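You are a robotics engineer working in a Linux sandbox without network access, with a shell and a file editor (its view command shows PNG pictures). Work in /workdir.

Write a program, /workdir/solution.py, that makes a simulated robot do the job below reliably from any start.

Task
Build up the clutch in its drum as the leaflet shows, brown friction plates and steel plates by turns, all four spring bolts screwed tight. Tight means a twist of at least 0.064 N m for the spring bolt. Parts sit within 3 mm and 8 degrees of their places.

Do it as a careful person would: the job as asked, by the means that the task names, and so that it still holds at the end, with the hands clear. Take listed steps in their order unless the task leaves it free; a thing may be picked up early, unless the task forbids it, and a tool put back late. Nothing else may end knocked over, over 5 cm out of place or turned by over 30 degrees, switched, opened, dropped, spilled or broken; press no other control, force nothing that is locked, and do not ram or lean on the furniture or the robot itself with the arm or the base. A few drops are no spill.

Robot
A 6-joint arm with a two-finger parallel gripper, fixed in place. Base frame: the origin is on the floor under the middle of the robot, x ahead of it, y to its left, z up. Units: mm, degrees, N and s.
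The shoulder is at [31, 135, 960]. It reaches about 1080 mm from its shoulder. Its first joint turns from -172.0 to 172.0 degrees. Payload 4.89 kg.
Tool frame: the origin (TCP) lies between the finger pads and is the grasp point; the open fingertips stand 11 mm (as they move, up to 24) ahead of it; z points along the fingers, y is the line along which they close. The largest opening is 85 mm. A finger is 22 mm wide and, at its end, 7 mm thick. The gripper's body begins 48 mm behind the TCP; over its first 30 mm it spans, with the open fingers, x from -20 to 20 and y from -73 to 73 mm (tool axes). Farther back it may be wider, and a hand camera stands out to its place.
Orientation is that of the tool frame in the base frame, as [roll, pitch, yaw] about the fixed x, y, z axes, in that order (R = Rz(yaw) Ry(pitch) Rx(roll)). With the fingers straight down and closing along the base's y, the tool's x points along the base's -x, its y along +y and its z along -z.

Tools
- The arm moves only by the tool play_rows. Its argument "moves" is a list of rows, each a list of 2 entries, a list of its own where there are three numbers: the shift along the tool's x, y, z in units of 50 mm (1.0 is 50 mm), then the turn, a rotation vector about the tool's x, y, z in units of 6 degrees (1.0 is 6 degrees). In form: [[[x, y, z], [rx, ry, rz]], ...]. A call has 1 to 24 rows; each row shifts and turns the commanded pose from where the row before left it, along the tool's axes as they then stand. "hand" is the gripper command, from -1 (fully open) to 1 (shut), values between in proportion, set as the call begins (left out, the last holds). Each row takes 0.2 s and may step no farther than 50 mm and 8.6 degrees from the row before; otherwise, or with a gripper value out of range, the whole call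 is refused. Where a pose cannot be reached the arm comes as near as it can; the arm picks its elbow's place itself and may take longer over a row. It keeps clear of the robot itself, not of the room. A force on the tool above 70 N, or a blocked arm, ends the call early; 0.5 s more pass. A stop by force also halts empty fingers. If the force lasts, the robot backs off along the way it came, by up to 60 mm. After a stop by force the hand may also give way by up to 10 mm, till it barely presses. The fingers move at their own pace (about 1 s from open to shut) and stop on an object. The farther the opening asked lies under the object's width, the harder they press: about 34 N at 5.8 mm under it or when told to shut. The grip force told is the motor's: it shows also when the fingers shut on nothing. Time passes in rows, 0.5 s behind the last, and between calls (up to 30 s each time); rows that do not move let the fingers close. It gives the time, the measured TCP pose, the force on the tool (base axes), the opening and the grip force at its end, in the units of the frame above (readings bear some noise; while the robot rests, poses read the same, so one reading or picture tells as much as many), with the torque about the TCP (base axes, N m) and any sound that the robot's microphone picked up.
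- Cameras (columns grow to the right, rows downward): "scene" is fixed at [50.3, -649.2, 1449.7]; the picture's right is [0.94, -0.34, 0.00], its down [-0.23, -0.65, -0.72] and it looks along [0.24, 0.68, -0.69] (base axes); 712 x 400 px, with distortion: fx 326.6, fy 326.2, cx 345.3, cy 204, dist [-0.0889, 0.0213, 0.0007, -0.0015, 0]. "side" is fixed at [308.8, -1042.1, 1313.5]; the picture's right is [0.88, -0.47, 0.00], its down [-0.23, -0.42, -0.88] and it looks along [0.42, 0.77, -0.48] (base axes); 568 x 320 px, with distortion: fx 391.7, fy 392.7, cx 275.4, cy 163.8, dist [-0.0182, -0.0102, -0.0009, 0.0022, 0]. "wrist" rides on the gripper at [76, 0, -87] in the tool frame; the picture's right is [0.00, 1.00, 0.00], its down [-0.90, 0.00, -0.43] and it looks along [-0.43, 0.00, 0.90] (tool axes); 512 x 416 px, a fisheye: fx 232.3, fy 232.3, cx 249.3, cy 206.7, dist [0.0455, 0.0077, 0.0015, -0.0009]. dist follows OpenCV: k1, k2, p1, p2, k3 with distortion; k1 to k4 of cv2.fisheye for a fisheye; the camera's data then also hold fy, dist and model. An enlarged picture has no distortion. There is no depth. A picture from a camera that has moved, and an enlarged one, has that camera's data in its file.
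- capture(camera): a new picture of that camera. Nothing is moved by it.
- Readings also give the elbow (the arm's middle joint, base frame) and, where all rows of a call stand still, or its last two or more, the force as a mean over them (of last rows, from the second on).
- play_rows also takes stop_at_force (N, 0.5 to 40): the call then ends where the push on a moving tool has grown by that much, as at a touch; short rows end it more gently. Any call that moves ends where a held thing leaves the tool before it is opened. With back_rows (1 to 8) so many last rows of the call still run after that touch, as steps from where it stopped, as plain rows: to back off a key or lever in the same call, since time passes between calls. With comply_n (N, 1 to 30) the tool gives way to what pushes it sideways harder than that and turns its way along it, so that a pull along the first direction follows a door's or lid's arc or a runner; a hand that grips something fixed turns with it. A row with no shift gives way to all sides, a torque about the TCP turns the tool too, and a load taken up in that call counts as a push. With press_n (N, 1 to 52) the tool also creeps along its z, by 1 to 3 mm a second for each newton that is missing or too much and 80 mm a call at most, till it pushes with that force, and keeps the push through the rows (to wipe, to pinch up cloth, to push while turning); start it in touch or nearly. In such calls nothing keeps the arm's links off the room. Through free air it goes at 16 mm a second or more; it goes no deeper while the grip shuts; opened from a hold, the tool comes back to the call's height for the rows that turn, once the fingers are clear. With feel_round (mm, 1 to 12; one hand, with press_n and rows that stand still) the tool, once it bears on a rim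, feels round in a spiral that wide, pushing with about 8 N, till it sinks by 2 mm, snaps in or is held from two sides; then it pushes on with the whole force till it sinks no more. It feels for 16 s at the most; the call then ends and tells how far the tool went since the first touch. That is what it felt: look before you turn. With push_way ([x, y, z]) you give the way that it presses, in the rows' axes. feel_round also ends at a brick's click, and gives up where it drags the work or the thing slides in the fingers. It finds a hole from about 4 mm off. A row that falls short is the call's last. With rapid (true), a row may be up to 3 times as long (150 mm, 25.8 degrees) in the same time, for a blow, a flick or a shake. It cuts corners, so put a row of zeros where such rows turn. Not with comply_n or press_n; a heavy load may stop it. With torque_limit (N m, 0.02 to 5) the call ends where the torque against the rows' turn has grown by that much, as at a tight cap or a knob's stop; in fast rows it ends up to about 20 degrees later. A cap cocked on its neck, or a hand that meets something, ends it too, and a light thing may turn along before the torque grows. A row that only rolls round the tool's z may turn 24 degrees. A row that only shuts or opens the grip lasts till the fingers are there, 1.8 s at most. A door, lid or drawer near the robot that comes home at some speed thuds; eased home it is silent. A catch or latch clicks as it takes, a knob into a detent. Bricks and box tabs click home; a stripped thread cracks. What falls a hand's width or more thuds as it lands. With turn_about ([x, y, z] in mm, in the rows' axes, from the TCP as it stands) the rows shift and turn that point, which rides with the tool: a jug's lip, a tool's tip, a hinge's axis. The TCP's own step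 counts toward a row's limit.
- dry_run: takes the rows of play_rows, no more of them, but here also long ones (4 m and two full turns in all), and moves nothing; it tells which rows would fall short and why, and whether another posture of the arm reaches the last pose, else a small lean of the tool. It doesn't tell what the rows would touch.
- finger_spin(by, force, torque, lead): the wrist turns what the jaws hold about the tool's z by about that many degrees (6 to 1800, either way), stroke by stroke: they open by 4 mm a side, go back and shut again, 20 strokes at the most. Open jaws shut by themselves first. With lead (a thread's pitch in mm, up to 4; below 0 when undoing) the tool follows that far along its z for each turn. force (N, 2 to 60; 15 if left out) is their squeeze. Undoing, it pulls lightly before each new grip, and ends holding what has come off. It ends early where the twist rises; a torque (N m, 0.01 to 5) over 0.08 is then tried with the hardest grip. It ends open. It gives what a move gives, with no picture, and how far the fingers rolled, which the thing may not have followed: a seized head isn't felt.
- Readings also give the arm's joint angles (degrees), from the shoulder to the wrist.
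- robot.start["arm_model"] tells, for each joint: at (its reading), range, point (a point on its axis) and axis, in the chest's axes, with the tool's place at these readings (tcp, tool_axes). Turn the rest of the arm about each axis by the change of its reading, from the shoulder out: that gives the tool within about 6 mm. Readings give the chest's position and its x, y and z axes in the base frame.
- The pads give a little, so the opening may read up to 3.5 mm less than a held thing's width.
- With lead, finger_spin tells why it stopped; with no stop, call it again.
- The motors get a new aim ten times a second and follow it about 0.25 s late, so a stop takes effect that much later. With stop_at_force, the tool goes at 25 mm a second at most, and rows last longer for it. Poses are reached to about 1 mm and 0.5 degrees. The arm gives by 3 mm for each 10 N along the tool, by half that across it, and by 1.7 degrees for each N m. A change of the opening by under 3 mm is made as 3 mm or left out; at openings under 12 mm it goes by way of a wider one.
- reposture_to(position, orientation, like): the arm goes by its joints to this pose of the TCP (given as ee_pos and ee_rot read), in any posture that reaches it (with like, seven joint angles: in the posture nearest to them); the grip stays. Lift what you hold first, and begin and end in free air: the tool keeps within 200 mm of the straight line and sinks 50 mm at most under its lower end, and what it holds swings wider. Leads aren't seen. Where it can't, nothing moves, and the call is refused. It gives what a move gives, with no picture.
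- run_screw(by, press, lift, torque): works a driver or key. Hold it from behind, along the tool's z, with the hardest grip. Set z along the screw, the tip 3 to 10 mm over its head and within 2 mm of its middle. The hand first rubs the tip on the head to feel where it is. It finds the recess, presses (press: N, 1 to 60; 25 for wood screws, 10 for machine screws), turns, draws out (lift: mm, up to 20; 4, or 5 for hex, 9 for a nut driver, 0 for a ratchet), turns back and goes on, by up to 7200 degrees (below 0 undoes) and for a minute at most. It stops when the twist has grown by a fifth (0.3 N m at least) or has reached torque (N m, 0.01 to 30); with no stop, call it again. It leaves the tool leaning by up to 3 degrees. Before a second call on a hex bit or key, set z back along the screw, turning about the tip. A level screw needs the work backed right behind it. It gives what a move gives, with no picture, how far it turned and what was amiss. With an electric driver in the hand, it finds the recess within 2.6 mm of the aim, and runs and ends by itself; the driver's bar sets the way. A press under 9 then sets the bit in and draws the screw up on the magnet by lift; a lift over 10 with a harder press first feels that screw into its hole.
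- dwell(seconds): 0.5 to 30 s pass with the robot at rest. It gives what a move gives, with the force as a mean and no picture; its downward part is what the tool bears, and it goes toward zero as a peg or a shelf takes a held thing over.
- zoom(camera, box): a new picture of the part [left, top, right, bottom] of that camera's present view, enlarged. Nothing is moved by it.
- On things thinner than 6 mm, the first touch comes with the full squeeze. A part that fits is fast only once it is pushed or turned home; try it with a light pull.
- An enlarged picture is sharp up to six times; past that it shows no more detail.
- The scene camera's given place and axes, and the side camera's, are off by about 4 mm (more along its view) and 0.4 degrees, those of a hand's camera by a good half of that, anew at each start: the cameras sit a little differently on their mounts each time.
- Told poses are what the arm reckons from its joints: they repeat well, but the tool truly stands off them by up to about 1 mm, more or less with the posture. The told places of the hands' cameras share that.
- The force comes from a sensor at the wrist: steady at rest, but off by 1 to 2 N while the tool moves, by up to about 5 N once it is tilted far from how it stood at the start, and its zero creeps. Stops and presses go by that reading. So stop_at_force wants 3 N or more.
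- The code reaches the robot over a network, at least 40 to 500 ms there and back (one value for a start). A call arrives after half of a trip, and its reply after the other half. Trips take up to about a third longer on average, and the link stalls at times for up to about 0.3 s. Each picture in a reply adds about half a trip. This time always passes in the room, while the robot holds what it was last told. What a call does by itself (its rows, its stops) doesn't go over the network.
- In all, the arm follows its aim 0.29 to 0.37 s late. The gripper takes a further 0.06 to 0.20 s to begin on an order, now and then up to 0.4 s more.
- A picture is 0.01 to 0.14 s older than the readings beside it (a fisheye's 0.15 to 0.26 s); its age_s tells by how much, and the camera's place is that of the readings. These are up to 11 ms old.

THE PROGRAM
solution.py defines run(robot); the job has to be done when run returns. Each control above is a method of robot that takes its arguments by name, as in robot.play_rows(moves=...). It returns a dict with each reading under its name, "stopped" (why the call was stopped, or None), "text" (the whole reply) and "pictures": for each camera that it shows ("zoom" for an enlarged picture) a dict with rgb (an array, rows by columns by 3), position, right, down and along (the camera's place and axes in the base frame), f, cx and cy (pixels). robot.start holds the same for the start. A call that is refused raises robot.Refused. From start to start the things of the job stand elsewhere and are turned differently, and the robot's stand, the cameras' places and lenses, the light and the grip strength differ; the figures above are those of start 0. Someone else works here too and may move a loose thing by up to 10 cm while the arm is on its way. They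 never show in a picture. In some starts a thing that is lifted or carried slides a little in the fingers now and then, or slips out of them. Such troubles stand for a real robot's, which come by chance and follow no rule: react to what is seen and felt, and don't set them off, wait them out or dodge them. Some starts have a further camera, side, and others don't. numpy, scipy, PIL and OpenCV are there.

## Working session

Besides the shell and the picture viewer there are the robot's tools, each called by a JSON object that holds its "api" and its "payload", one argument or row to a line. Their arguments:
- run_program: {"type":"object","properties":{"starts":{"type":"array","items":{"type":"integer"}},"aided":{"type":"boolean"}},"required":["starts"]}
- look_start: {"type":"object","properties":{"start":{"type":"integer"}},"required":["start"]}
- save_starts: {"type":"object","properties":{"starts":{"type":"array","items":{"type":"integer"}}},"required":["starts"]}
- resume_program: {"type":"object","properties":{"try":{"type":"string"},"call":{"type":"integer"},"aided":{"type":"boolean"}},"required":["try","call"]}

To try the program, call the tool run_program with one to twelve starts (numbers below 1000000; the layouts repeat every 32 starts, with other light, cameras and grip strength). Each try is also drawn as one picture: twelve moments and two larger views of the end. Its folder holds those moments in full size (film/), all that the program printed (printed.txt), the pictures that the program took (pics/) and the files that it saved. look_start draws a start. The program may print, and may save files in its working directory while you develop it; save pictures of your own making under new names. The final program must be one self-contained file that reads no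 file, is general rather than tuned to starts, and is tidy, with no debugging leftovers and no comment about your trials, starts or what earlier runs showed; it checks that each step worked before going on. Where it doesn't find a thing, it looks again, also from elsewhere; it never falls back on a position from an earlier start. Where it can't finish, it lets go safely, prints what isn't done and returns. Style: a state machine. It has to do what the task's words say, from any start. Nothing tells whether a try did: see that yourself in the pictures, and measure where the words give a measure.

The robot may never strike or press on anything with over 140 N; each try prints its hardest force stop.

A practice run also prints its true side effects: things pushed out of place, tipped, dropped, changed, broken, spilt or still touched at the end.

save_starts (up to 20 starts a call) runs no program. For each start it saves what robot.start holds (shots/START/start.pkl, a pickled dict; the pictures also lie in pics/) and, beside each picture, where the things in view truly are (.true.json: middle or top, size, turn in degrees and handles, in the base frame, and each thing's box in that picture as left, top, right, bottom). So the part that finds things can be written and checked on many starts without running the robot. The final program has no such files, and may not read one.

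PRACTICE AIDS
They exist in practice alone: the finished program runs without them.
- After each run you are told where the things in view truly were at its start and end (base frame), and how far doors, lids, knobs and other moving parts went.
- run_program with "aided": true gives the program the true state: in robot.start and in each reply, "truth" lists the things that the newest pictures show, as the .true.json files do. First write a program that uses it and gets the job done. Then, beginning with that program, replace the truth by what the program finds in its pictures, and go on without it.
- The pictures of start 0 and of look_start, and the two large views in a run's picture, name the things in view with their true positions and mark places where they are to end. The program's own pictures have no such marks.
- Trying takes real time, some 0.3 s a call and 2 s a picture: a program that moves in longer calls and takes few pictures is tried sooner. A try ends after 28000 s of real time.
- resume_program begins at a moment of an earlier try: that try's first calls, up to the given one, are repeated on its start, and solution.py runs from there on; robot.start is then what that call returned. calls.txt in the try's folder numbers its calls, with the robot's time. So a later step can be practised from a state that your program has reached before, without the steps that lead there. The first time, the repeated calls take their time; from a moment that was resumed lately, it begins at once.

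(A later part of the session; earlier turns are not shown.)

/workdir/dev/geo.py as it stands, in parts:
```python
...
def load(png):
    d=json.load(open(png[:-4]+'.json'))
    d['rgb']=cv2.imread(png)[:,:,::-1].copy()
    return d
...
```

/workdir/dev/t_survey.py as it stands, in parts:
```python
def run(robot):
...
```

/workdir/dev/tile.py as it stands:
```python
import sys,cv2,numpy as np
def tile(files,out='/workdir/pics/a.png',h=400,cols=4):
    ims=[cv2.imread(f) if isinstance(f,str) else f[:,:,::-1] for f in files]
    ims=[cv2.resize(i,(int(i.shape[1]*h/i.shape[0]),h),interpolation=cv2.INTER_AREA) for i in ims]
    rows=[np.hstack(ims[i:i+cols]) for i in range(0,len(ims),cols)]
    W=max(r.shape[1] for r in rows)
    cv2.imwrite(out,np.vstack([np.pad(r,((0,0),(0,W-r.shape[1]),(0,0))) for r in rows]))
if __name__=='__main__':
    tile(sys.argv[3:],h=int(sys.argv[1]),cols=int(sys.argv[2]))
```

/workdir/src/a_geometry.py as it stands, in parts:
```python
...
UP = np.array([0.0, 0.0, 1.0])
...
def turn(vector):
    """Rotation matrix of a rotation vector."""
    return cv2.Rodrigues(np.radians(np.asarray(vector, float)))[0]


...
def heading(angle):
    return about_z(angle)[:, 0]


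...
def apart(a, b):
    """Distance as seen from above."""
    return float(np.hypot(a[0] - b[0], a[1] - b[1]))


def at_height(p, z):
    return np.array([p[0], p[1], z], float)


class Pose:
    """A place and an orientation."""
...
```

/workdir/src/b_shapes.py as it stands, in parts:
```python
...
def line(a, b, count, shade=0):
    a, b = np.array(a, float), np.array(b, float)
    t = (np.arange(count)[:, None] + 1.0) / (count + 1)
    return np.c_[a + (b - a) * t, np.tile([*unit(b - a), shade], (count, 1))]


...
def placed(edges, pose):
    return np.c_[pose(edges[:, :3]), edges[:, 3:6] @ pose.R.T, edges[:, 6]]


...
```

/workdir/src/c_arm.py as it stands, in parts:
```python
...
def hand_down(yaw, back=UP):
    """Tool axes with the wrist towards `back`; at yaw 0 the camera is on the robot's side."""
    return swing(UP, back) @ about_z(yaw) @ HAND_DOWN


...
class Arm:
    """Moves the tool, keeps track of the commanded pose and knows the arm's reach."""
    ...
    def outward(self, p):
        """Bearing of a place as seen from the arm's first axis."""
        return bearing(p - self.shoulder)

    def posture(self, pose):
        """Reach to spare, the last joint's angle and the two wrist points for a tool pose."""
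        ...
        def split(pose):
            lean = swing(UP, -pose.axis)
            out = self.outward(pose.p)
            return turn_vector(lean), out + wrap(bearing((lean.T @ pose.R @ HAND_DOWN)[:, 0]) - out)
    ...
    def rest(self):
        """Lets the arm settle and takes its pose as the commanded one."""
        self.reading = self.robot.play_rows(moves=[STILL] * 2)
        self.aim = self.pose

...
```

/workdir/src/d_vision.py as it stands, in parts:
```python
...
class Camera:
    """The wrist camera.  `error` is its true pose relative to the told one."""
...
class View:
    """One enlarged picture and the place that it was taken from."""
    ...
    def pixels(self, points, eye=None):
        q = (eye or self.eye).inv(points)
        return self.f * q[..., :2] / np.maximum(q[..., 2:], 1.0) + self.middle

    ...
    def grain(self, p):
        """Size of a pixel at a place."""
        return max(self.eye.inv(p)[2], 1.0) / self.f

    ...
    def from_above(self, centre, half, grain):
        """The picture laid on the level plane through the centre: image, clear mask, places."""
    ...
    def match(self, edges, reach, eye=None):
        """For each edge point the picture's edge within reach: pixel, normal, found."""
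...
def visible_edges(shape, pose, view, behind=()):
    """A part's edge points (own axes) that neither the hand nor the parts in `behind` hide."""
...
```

View /workdir/pics/a.png

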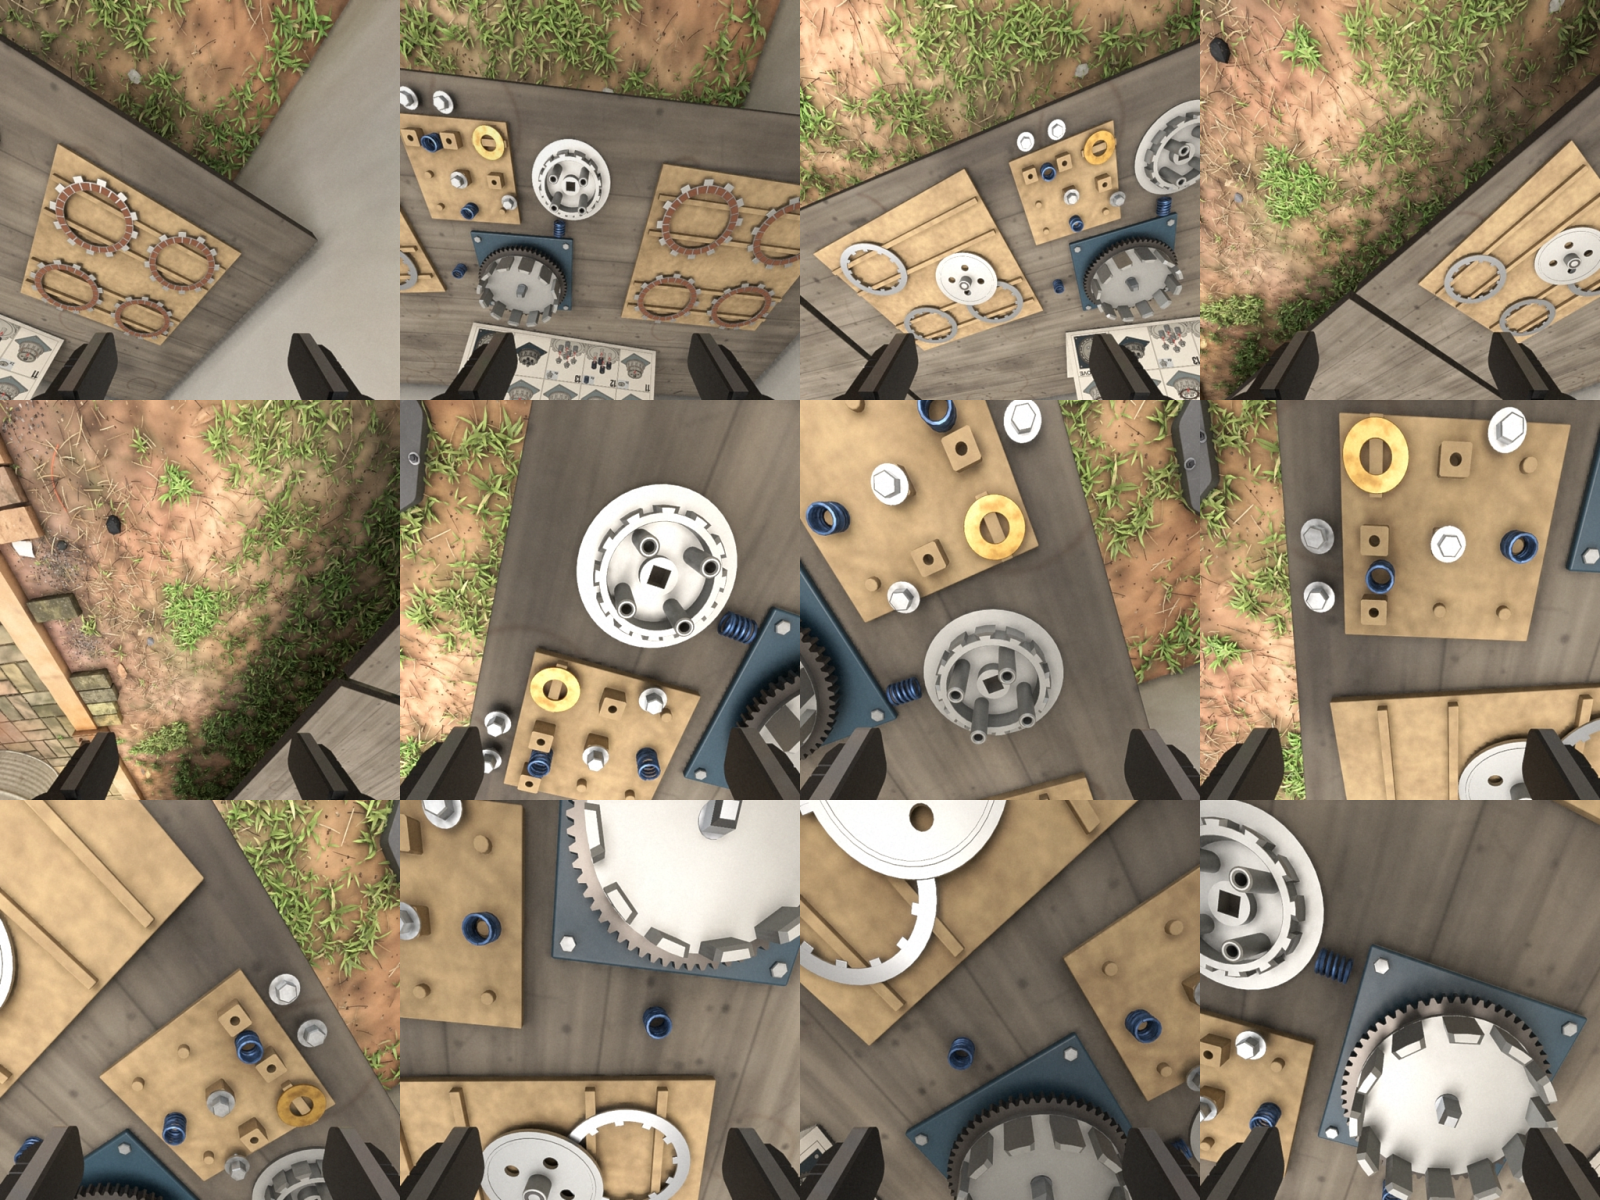

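View /workdir/start0/pics/000_scene.png

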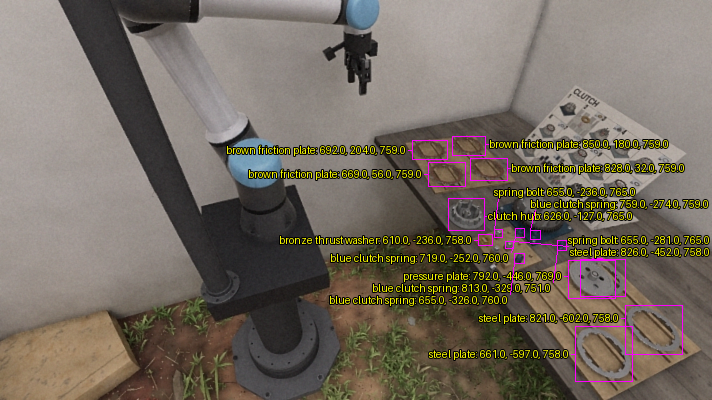

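```bash
cd /workdir; ls shots/3/pics; python3 - <<E
import json,glob
t=json.load(open('shots/3/pics/000_scene.true.json'))
print(type(t), t if isinstance(t,dict) and len(str(t))<300 else str(t)[:900])
E
python3 - <<E
import json,glob
for s in range(16):
    T={}
    for f in glob.glob(f'/workdir/shots/{s}/pics/*.true.json'):
        t=json.load(open(f))
        t=t['things'] if isinstance(t,dict) else t
        for x in t: T[(x['name'],tuple(x.get('centre',[])))]=x
    out=[]
    for (n,c),x in sorted(T.items()):
        if n[:4] in('blue','spri','pres'): out.append(f"{n.split()[-1][:2] if n[0]!='p' else 'PP'}{list(map(int,c))}t{x.get('tilt',0):.0f}".replace(' ',''))
    print(s,' '.join(out))
E
```

```text
000_scene.json
000_scene.png
000_scene.true.json
000_side.json
000_side.png
000_side.true.json
000_wrist.json
000_wrist.png
000_wrist.true.json
<class 'dict'> {'time_s': 0.0, 'things': [{'name': 'bronze thrust washer', 'centre': [656.0, -89.0, 758.0], 'size': [38.0, 38.0, 2.0], 'yaw': -89.0, 'tilt': 0, 'foot_top_z': [757.0, 759.0], 'box': [388, 232, 405, 243]}, {'name': 'clutch hub', 'centre': [700.0, 13.0, 765.0], 'size': [110.0, 110.0, 51.0], 'yaw': -90.0, 'tilt': 0, 'foot_top_z': [740.0, 791.0], 'box': [366, 195, 409, 230]}, {'name': 'brown friction plate', 'centre': [743.0, 357.0, 759.0], 'size': [127.0, 127.0, 4.0], 'yaw': -93.0, 'tilt': 0, 'foot_top_z': [757.0, 760.0], 'box': [322, 150, 360, 168]}, {'name': 'steel plate', 'centre': [861.0, -306.0, 758.0], 'size': [110.0, 110.0, 2.0], 'yaw': -76.0, 'tilt': 0, 'foot_top_z': [757.0, 760.0], 'box': [504, 247, 558, 282]}, {'name': 'brown friction plate', 'centre': [735.0, 207.0, 759.0], 'size': [127.0, 127.0, 4.0], 'yaw': -83.0, 'tilt': 0, 'foot_top_z': [757.0, 760.0], 'box': [341, 168, 383, 
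0 sp[655,-326,760]t0 sp[719,-252,760]t0 sp[759,-274,759]t0 sp[813,-329,751]t0 PP[792,-446,769]t0 bo[655,-281,765]t0 bo[655,-236,765]t0
1 sp[655,-326,760]t0 sp[731,-279,755]t57 sp[754,-318,751]t0 sp[777,-134,759]t0 PP[687,-502,767]t0 bo[655,-281,765]t0 bo[689,-205,752]t0
2 sp[651,-206,760]t0 sp[688,-113,760]t0 sp[741,-133,759]t0 sp[822,-173,749]t90 PP[768,-328,767]t8 bo[644,-116,765]t0 bo[647,-161,765]t0
3 sp[661,-156,760]t0 sp[747,-132,760]t0 sp[769,-4,749]t90 sp[866,-182,751]t0 PP[790,-333,767]t7 bo[702,-133,765]t0 bo[728,-73,761]t0
4 sp[515,-340,760]t0 sp[611,-308,760]t0 sp[618,-383,759]t0 sp[666,-449,759]t0 PP[405,-474,767]t0 bo[547,-308,765]t0 bo[579,-276,765]t0
5 sp[755,-276,760]t0 sp[800,-186,760]t0 sp[831,-240,760]t3 sp[861,-294,751]t0 PP[779,-507,769]t0 bo[755,-231,765]t0 bo[755,-186,765]t0
6 sp[605,-326,760]t0 sp[650,-326,760]t0 sp[650,-281,760]t0 sp[679,-250,755]t51 PP[713,-544,769]t2 bo[605,-281,765]t0 bo[605,-236,765]t0
7 sp[713,-187,760]t0 sp[746,-70,760]t0 sp[757,-177,760]t0 sp[826,-166,749]t90 PP[776,-384,767]t8 bo[694,-99,765]t0 bo[726,-128,761]t0
8 sp[705,-326,760]t0 sp[788,-186,759]t0 sp[794,-336,749]t90 sp[801,-280,759]t0 PP[729,-503,769]t1 bo[705,-281,765]t0 bo[705,-236,765]t0
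9 sp[605,24,760]t0 sp[650,69,760]t0 sp[666,177,749]t90 sp[797,28,749]t90 PP[639,-161,769]t1 bo[605,69,765]t0 bo[605,114,765]t0
10 sp[779,-282,760]t0 sp[800,-231,760]t0 sp[818,-122,749]t90 sp[849,-278,751]t0 PP[823,-401,768]t1 bo[755,-231,765]t0 bo[755,-186,765]t0
11 sp[755,-276,760]t0 sp[800,-276,760]t0 sp[800,-186,760]t0 sp[869,-241,759]t0 PP[916,-444,769]t0 bo[755,-231,765]t0 bo[755,-186,765]t0
12 sp[655,-376,760]t0 sp[700,-331,760]t0 sp[718,-290,760]t0 sp[757,-366,749]t90 PP[746,-521,765]t6 bo[645,-235,750]t114 bo[655,-331,765]t0
13 sp[755,-226,760]t0 sp[797,-157,760]t0 sp[862,-50,759]t0 sp[955,-221,751]t0 PP[898,-375,769]t0 bo[755,-181,765]t0 bo[755,-136,765]t0
14 sp[594,-379,760]t0 sp[631,-362,760]t0 sp[643,-291,760]t0 sp[759,-391,751]t0 PP[650,-604,769]t2 bo[596,-334,765]t0 bo[598,-289,765]t0
15 sp[646,-342,760]t0 sp[679,-247,760]t0 sp[727,-296,753]t66 sp[872,-320,751]t0 PP[734,-478,765]t6 bo[634,-253,765]t0 bo[640,-298,765]t0
```

```bash
cd /workdir; python3 dev/tile.py 400 4 $(for s in 1 2 4 5 9; do ls runs/010_start$s/pics/*zoom*.png | sed -n '6p;8p;11p;12p'; done)
```

```text
(no output)
```

View /workdir/pics/a.png

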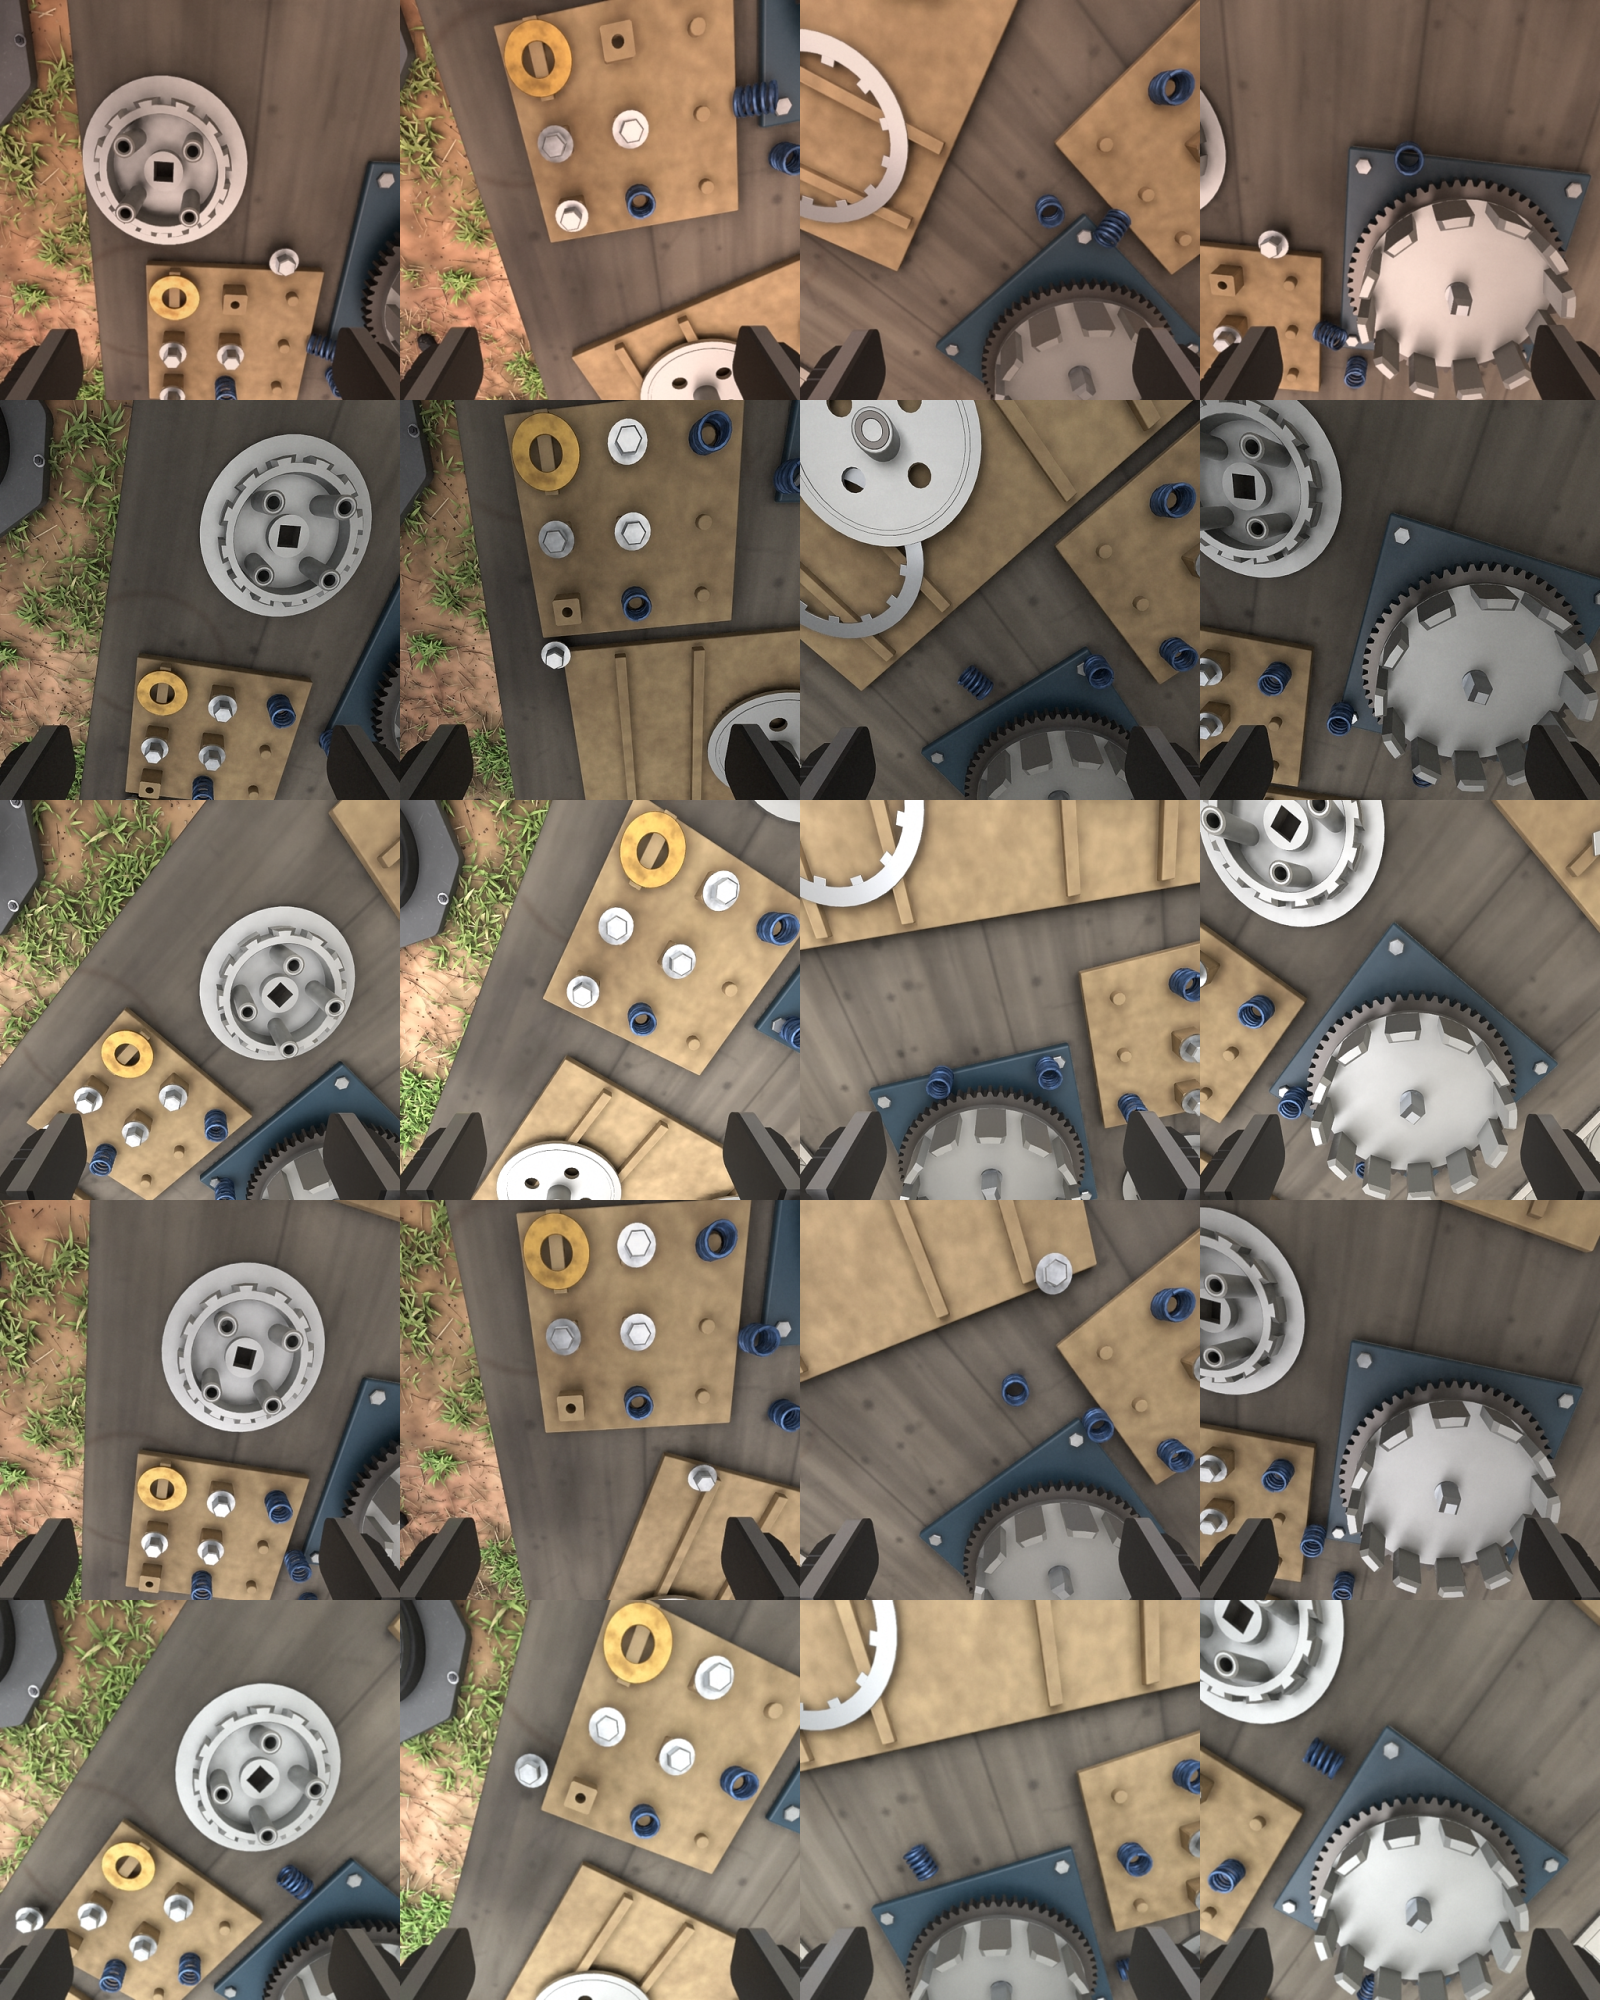

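```bash
cd /workdir; cat > dev/off.py <<'E'
"""offline harness: saved pictures as Views"""
import sys,glob,json,pickle,importlib,subprocess,numpy as np,cv2
sys.path.insert(0,'/workdir/dev')
subprocess.run('cat /workdir/src/[a-z]_*.py > /workdir/dev/lib.py',shell=True)
from lib import *
import geo
from tile import tile
class FakeRobot:
    def __init__(s,n): s.start=pickle.load(open(f'/workdir/shots/{n}/start.pkl','rb'))
def camera_of(n):
    return Camera(Arm(FakeRobot(n)))
def views_of(run,n,opening=85,cam=None):
    cam=cam or camera_of(n)
    return [View(geo.load(f),cam,opening) for f in sorted(glob.glob(f'/workdir/runs/{run}_start{n}/pics/*zoom.png'))]
def truth_of(n):
    T={}
    for f in glob.glob(f'/workdir/shots/{n}/pics/*.true.json'):
        for x in json.load(open(f))['things']: T[(x['name'],tuple(x['centre']))]=x
    return list(T.values())
def draw(view,items,scale=2,mask=False):
    im=cv2.resize(view.image.clip(0,255).astype(np.uint8),None,fx=scale,fy=scale,interpolation=cv2.INTER_CUBIC)
    if mask:
        cs,_=cv2.findContours(cv2.resize(view.clear,None,fx=scale,fy=scale,interpolation=cv2.INTER_NEAREST),cv2.RETR_LIST,cv2.CHAIN_APPROX_NONE)
        cv2.drawContours(im,cs,-1,(255,255,0),1)
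    for shape,pose,*rest in items:
        e=visible_edges(shape,pose,view,rest[0] if rest else ())
        if not len(e): continue
        e=placed(e,pose)
        px,n,f=view.match(e,2.0)
        p=view.pixels(e[:,:3]); ok=f&(abs(((px-p)*n).sum(1))<1)
        for q,k in zip(p,ok):
            cv2.circle(im,tuple(((q+0.5)*scale*16-8).astype(int).tolist()),20,(0,255,0) if k else (255,0,0),-1,cv2.LINE_AA,4)
    return im
E
python3 - <<'E'
import sys; sys.path.insert(0,'/workdir/dev')
from off import *
V=views_of('010',3)
ims=[]
for v,c,z in ((V[0],(820,270,749),749),(V[2],(790,-380,749),749),(V[7],(700,-130,749),749)):
    half=200 if v is not V[7] else 100
    im,cl,pl=v.from_above(np.array(c,float),half,half/400)
    im=im.clip(0,255).astype(np.uint8)
    for k in range(0,800,100):
        cv2.line(im,(k,0),(k,8),(255,255,0)); cv2.line(im,(0,k),(8,k),(255,255,0))
    ims.append(im)
ims.append(draw(V[5],[],mask=True))
tile(ims,h=800,cols=2)
for t in truth_of(3): print(t['name'],t['centre'],t['yaw'])
E
```

```text
bronze thrust washer [656.0, -89.0, 758.0] -89.0
clutch hub [700.0, 13.0, 765.0] -90.0
brown friction plate [743.0, 357.0, 759.0] -93.0
steel plate [861.0, -306.0, 758.0] -76.0
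brown friction plate [735.0, 207.0, 759.0] -83.0
steel plate [879.0, -455.0, 758.0] -62.0
brown friction plate [903.0, 349.0, 759.0] -73.0
steel plate [720.0, -474.0, 758.0] -48.0
brown friction plate [895.0, 199.0, 759.0] -63.0
pressure plate [790.0, -333.0, 767.0] -154.0
blue clutch spring [769.0, -4.0, 749.0] 87.0
blue clutch spring [747.0, -132.0, 760.0] -89.0
blue clutch spring [866.0, -182.0, 751.0] 119.0
blue clutch spring [661.0, -156.0, 760.0] -54.0
spring bolt [728.0, -73.0, 761.0] -169.0
spring bolt [702.0, -133.0, 765.0] -89.0
```

View /workdir/pics/a.png

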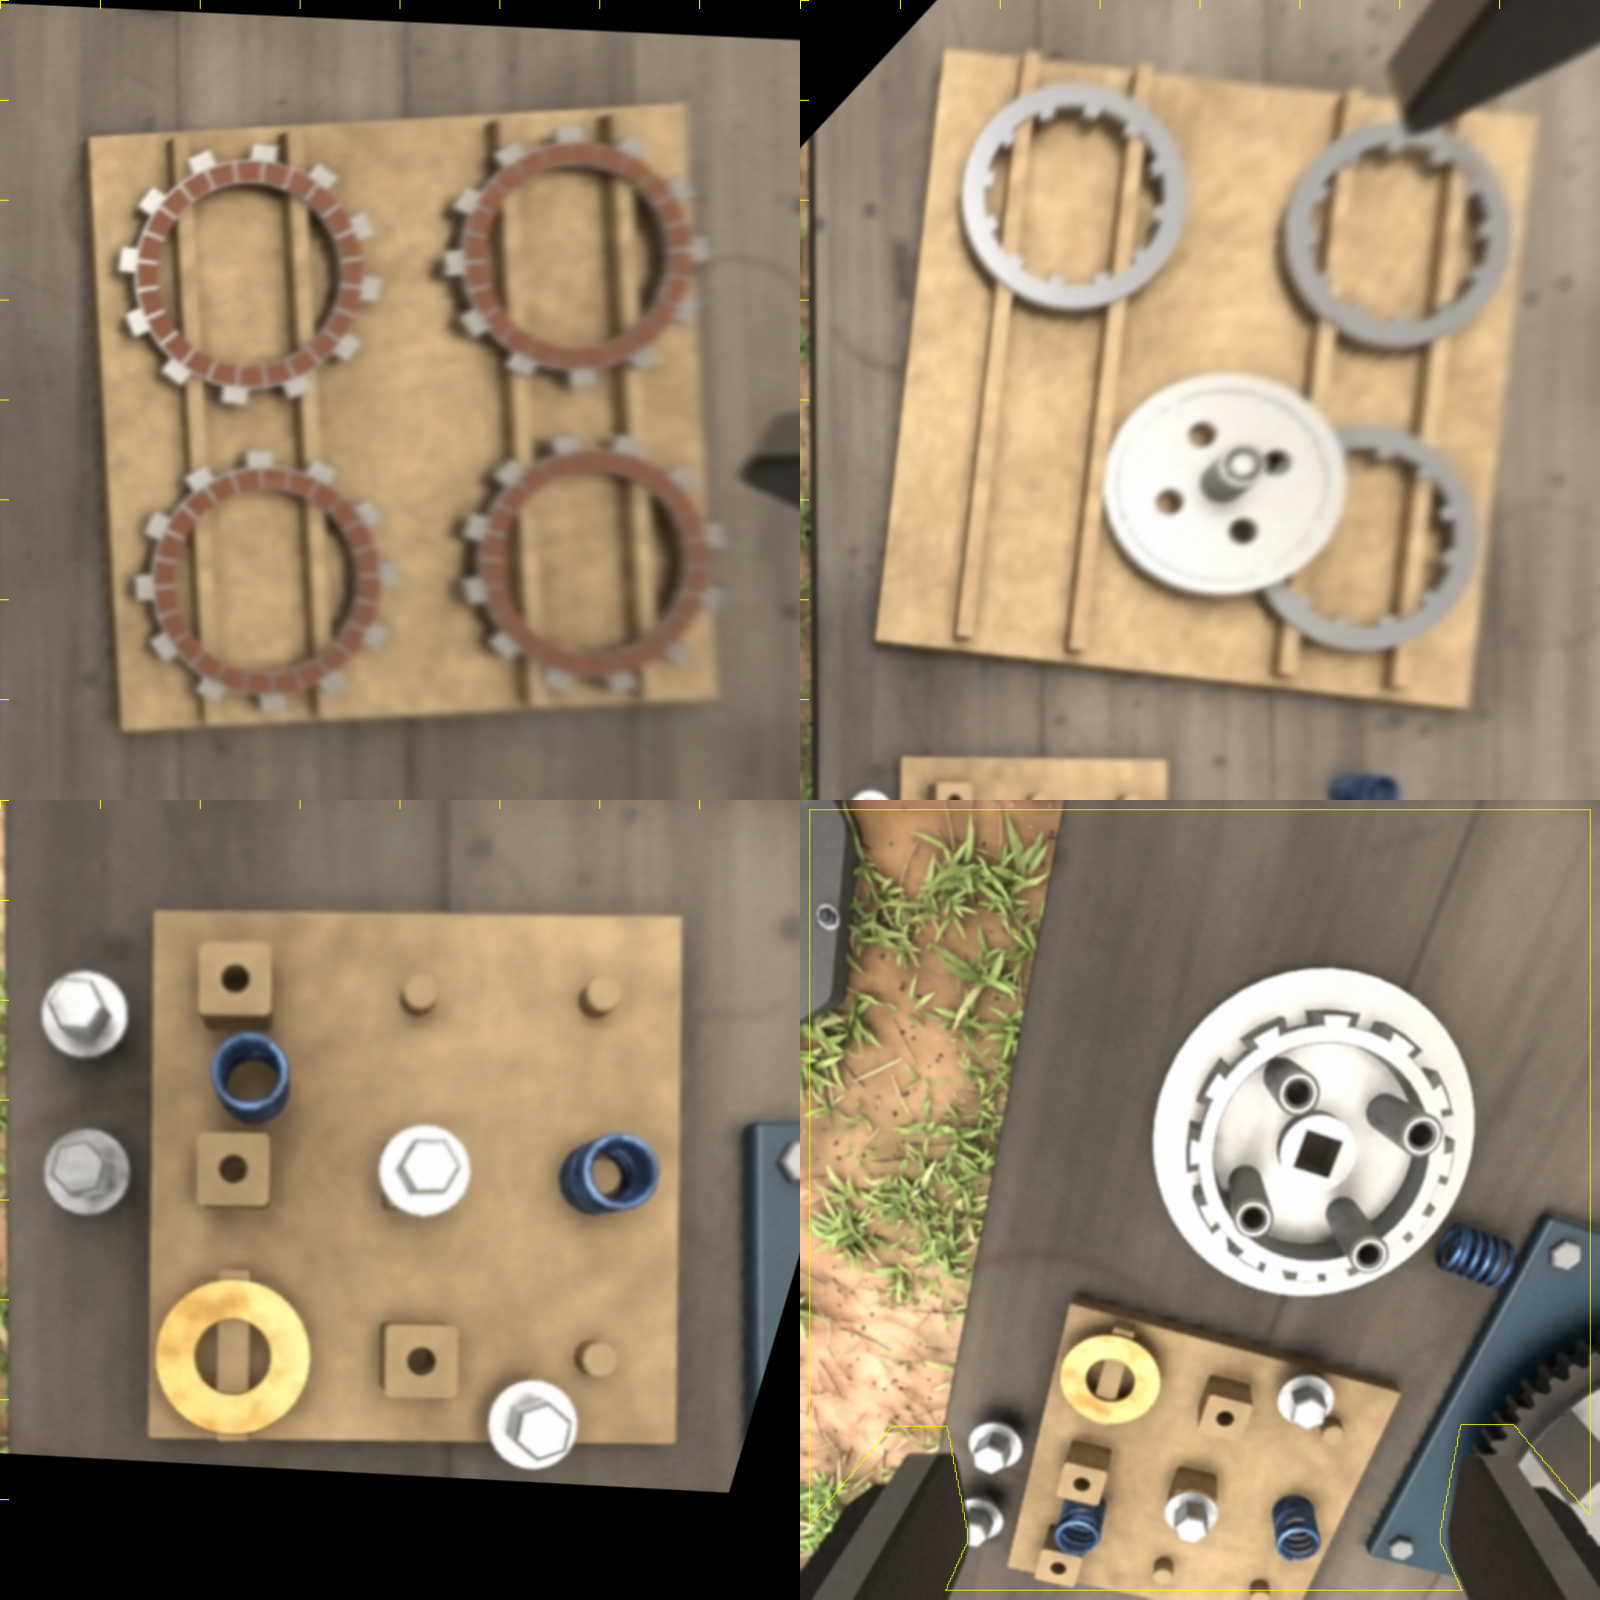

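```bash
cd /workdir; python3 - <<'E'
import sys; sys.path.insert(0,'/workdir/dev')
from off import *
for n in range(16):
    arm=Arm(FakeRobot(n))
    out=[]
    for t in sorted(truth_of(n),key=lambda t:(t['name'],apart(t['centre'],arm.shoulder))):
        if 'plate' in t['name']:
            c=np.array(t['centre'],float); o=arm.outward(c)
            need=None
            for lean in range(0,60,1):
                back=turn(-lean*heading(o+90))@UP
                if arm.posture(Pose(at_height(c,772)+back*30,hand_down(o,back)))[0]>4: break
            out.append(f"{t['name'][0]}{apart(c,arm.shoulder):.0f}/{lean}")
    print(n,arm.shoulder.round(),' '.join(out))
E
```

```text
0 [ 60.   0. 960.] b612/0 b664/0 b769/0 b810/0 p857/0 s847/0 s890/0 s970/11
1 [ 60.  -0. 960.] b642/0 b644/0 b802/0 b803/0 p803/0 s888/0 s919/1 s1005/19
2 [ 60.   0. 960.] b657/0 b711/0 b813/0 b857/0 p780/0 s780/0 s831/0 s907/0
3 [ 60.   0. 960.] b706/0 b771/0 b859/0 b913/0 p803/0 s813/0 s858/0 s937/4
4 [ 60.   0. 960.] b731/0 b835/0 b860/0 b950/7 p586/0 s614/0 s756/0 s770/0
5 [ 60.  -0. 960.] b696/0 b744/0 b854/0 b892/0 p880/0 s900/0 s1022/24 s1053/33
6 [ 60.   0. 960.] b596/0 b626/0 b756/0 b780/0 p850/0 s842/0 s865/0 s956/8
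7 [ 60.   0. 960.] b705/0 b801/0 b840/0 b923/1 p813/0 s814/0 s909/0 s958/9
8 [ 60.   0. 960.] b696/0 b754/0 b850/0 b899/0 p837/0 s901/0 s995/17 s1045/30
9 [ 60.   0. 960.] b724/0 b815/0 b864/0 b941/5 p601/0 s619/0 s750/0 s773/0
10 [ 60.   0. 960.] b709/0 b723/0 b868/0 b880/0 p862/0 s889/0 s951/7 s1021/24
11 [ 60.  -0. 960.] b711/0 b734/0 b871/0 b889/0 p964/10 s918/0 s1003/19 s1059/35
12 [ 60.  -0. 960.] b619/0 b623/0 b778/0 b782/0 p861/0 s896/0 s939/5 s1020/23
13 [ 60.  -0. 960.] b700/0 b735/0 b858/0 b888/0 p918/0 s894/0 s924/2 s1012/21
14 [ 60.   0. 960.] b561/0 b597/0 b720/0 b748/0 p844/0 s859/0 s884/0 s975/12
15 [ 60.   0. 960.] b649/0 b652/0 b809/0 b811/0 p826/0 s876/0 s913/0 s997/18
```

```bash
cd /workdir; ls runs/008_start0/pics | grep png | tr '\n' ' '; python3 - <<'E'
import sys; sys.path.insert(0,'/workdir/dev')
from off import *
import pickle
o=pickle.load(open('runs/005_start0/out.pkl','rb'))
print(type(o), list(o.keys()) if isinstance(o,dict) else len(o))
fs=sorted(glob.glob('runs/008_start0/pics/*zoom.png'))
tile(fs[-12:],h=400,cols=4)
E
```

```text
000_scene.png 000_side.png 000_wrist.png 013_zoom.png 018_zoom.png 030_zoom.png 035_zoom.png 048_zoom.png 050_zoom.png 054_zoom.png 066_zoom.png 068_zoom.png 072_zoom.png 084_zoom.png 089_zoom.png 100_zoom.png 105_zoom.png 118_zoom.png 120_zoom.png <class 'dict'> ['drum_-90', 'drum_0', 'drum_90', 'drum_t', 'hub_-90', 'hub_0', 'hub_90', 'hub_t', 'kit_-90', 'kit_0', 'kit_90', 'kit_t', 'press_-90', 'press_0', 'press_90', 'steel_-90', 'steel_0', 'steel_90', 'fric_-90', 'fric_0', 'fric_90']
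```

View /workdir/pics/a.png

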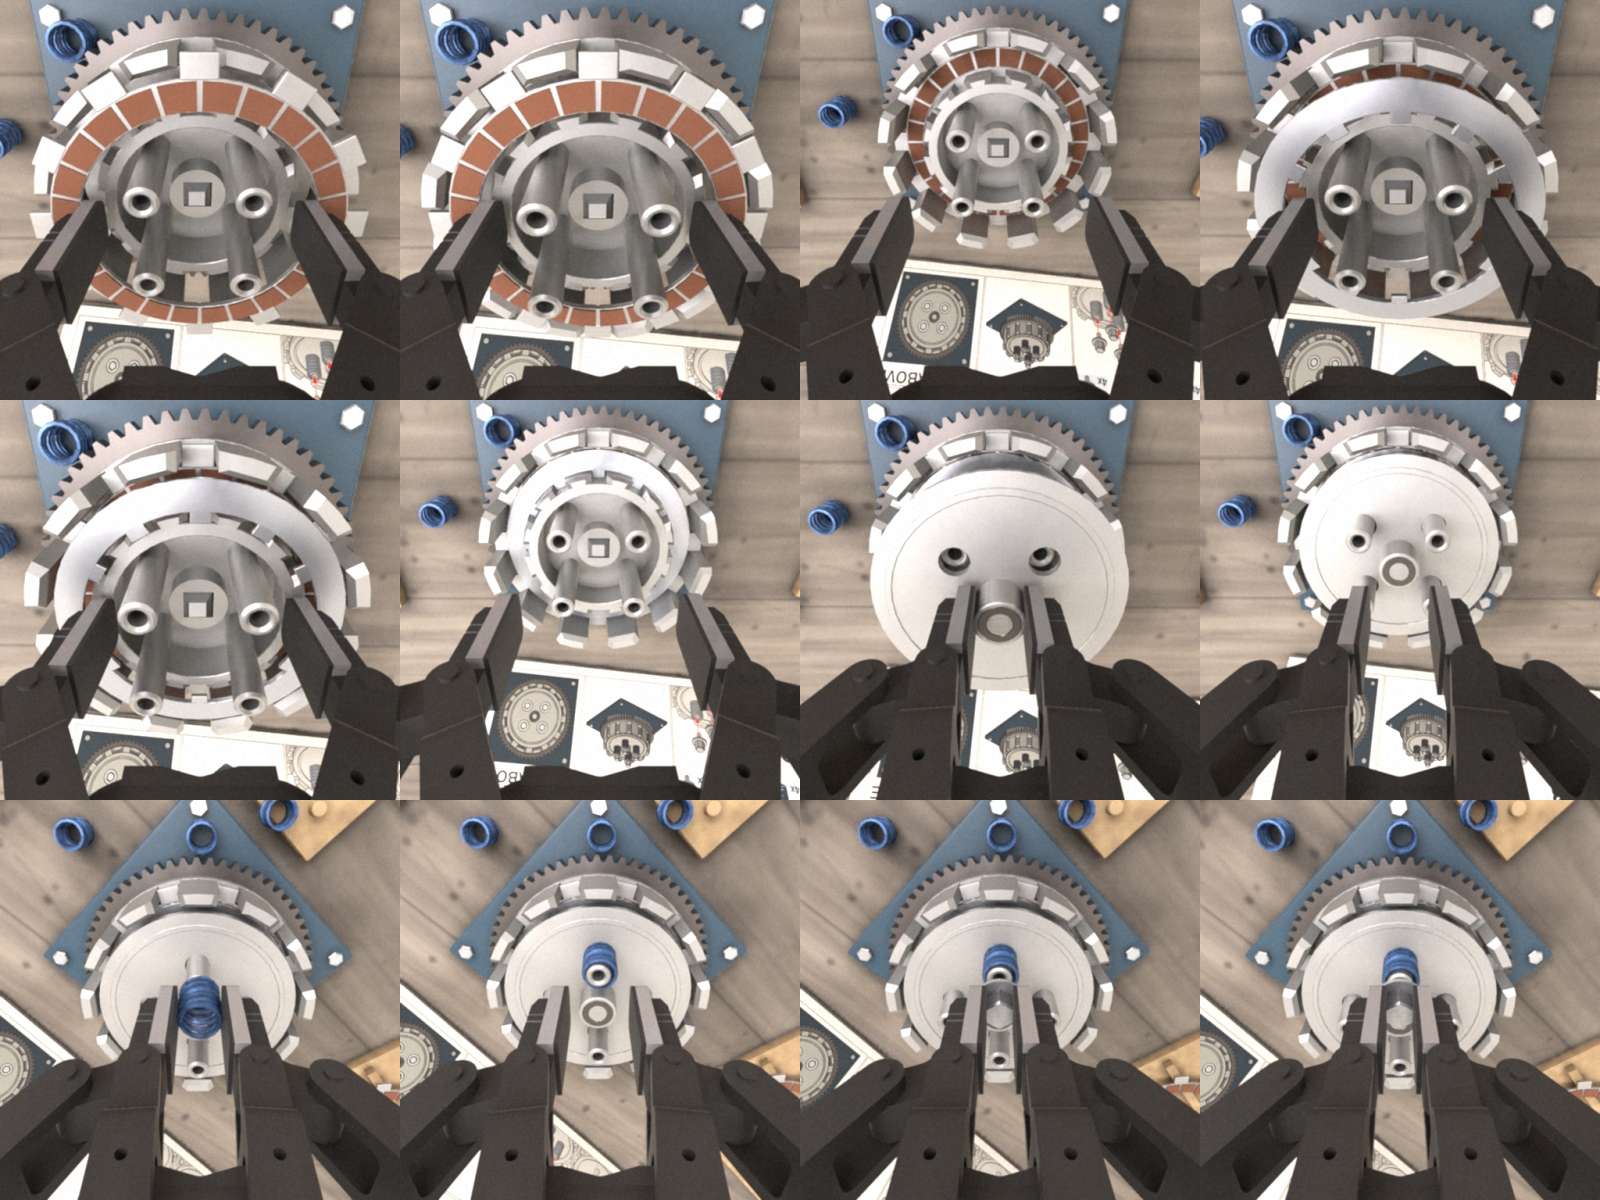

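```bash
cd /workdir; python3 - <<'E'
import sys; sys.path.insert(0,'/workdir/dev')
from off import *
import pickle
o=pickle.load(open('runs/005_start0/out.pkl','rb'))
cam=camera_of(0)
print(type(o['kit_0']), o['kit_0'].keys() if isinstance(o['kit_0'],dict) else len(o['kit_0']))
ims=[]
def crop(v,p,r):
    c=v.pixels(np.array(p,float)); s=r/v.grain(np.array(p,float))
    M=np.array([[200/s,0,200-c[0]*200/s],[0,200/s,200-c[1]*200/s]])
    return cv2.warpAffine(v.raw,M,(400,400),flags=cv2.INTER_CUBIC)
def mk(p):
    v=View(p,cam,85); v.raw=p['rgb']; return v
for k in ('kit_-90','kit_0','kit_90','kit_t'):
    p=o[k]; p=p[0] if isinstance(p,(tuple,list)) else p
    v=mk(p)
    ims+= [crop(v,(655,-281,768),22),crop(v,(610,-326,768),22),crop(v,(655,-326,760),22)]
for f,p in (('118',(801.5,-233.5,850)),('120',(801.5,-233.5,845)),('100',(801.5,-233.5,850)),('105',(801.5,-233.5,825))):
    v=mk(geo.load(f'runs/008_start0/pics/{f}_zoom.png')); ims.append(crop(v,p,28))
tile(ims,h=400,cols=4)
E
```

```text
<class 'dict'> dict_keys(['position', 'right', 'down', 'along', 'f', 'cx', 'cy', 'age_s', 'rgb', 'tool', 'reply'])
```

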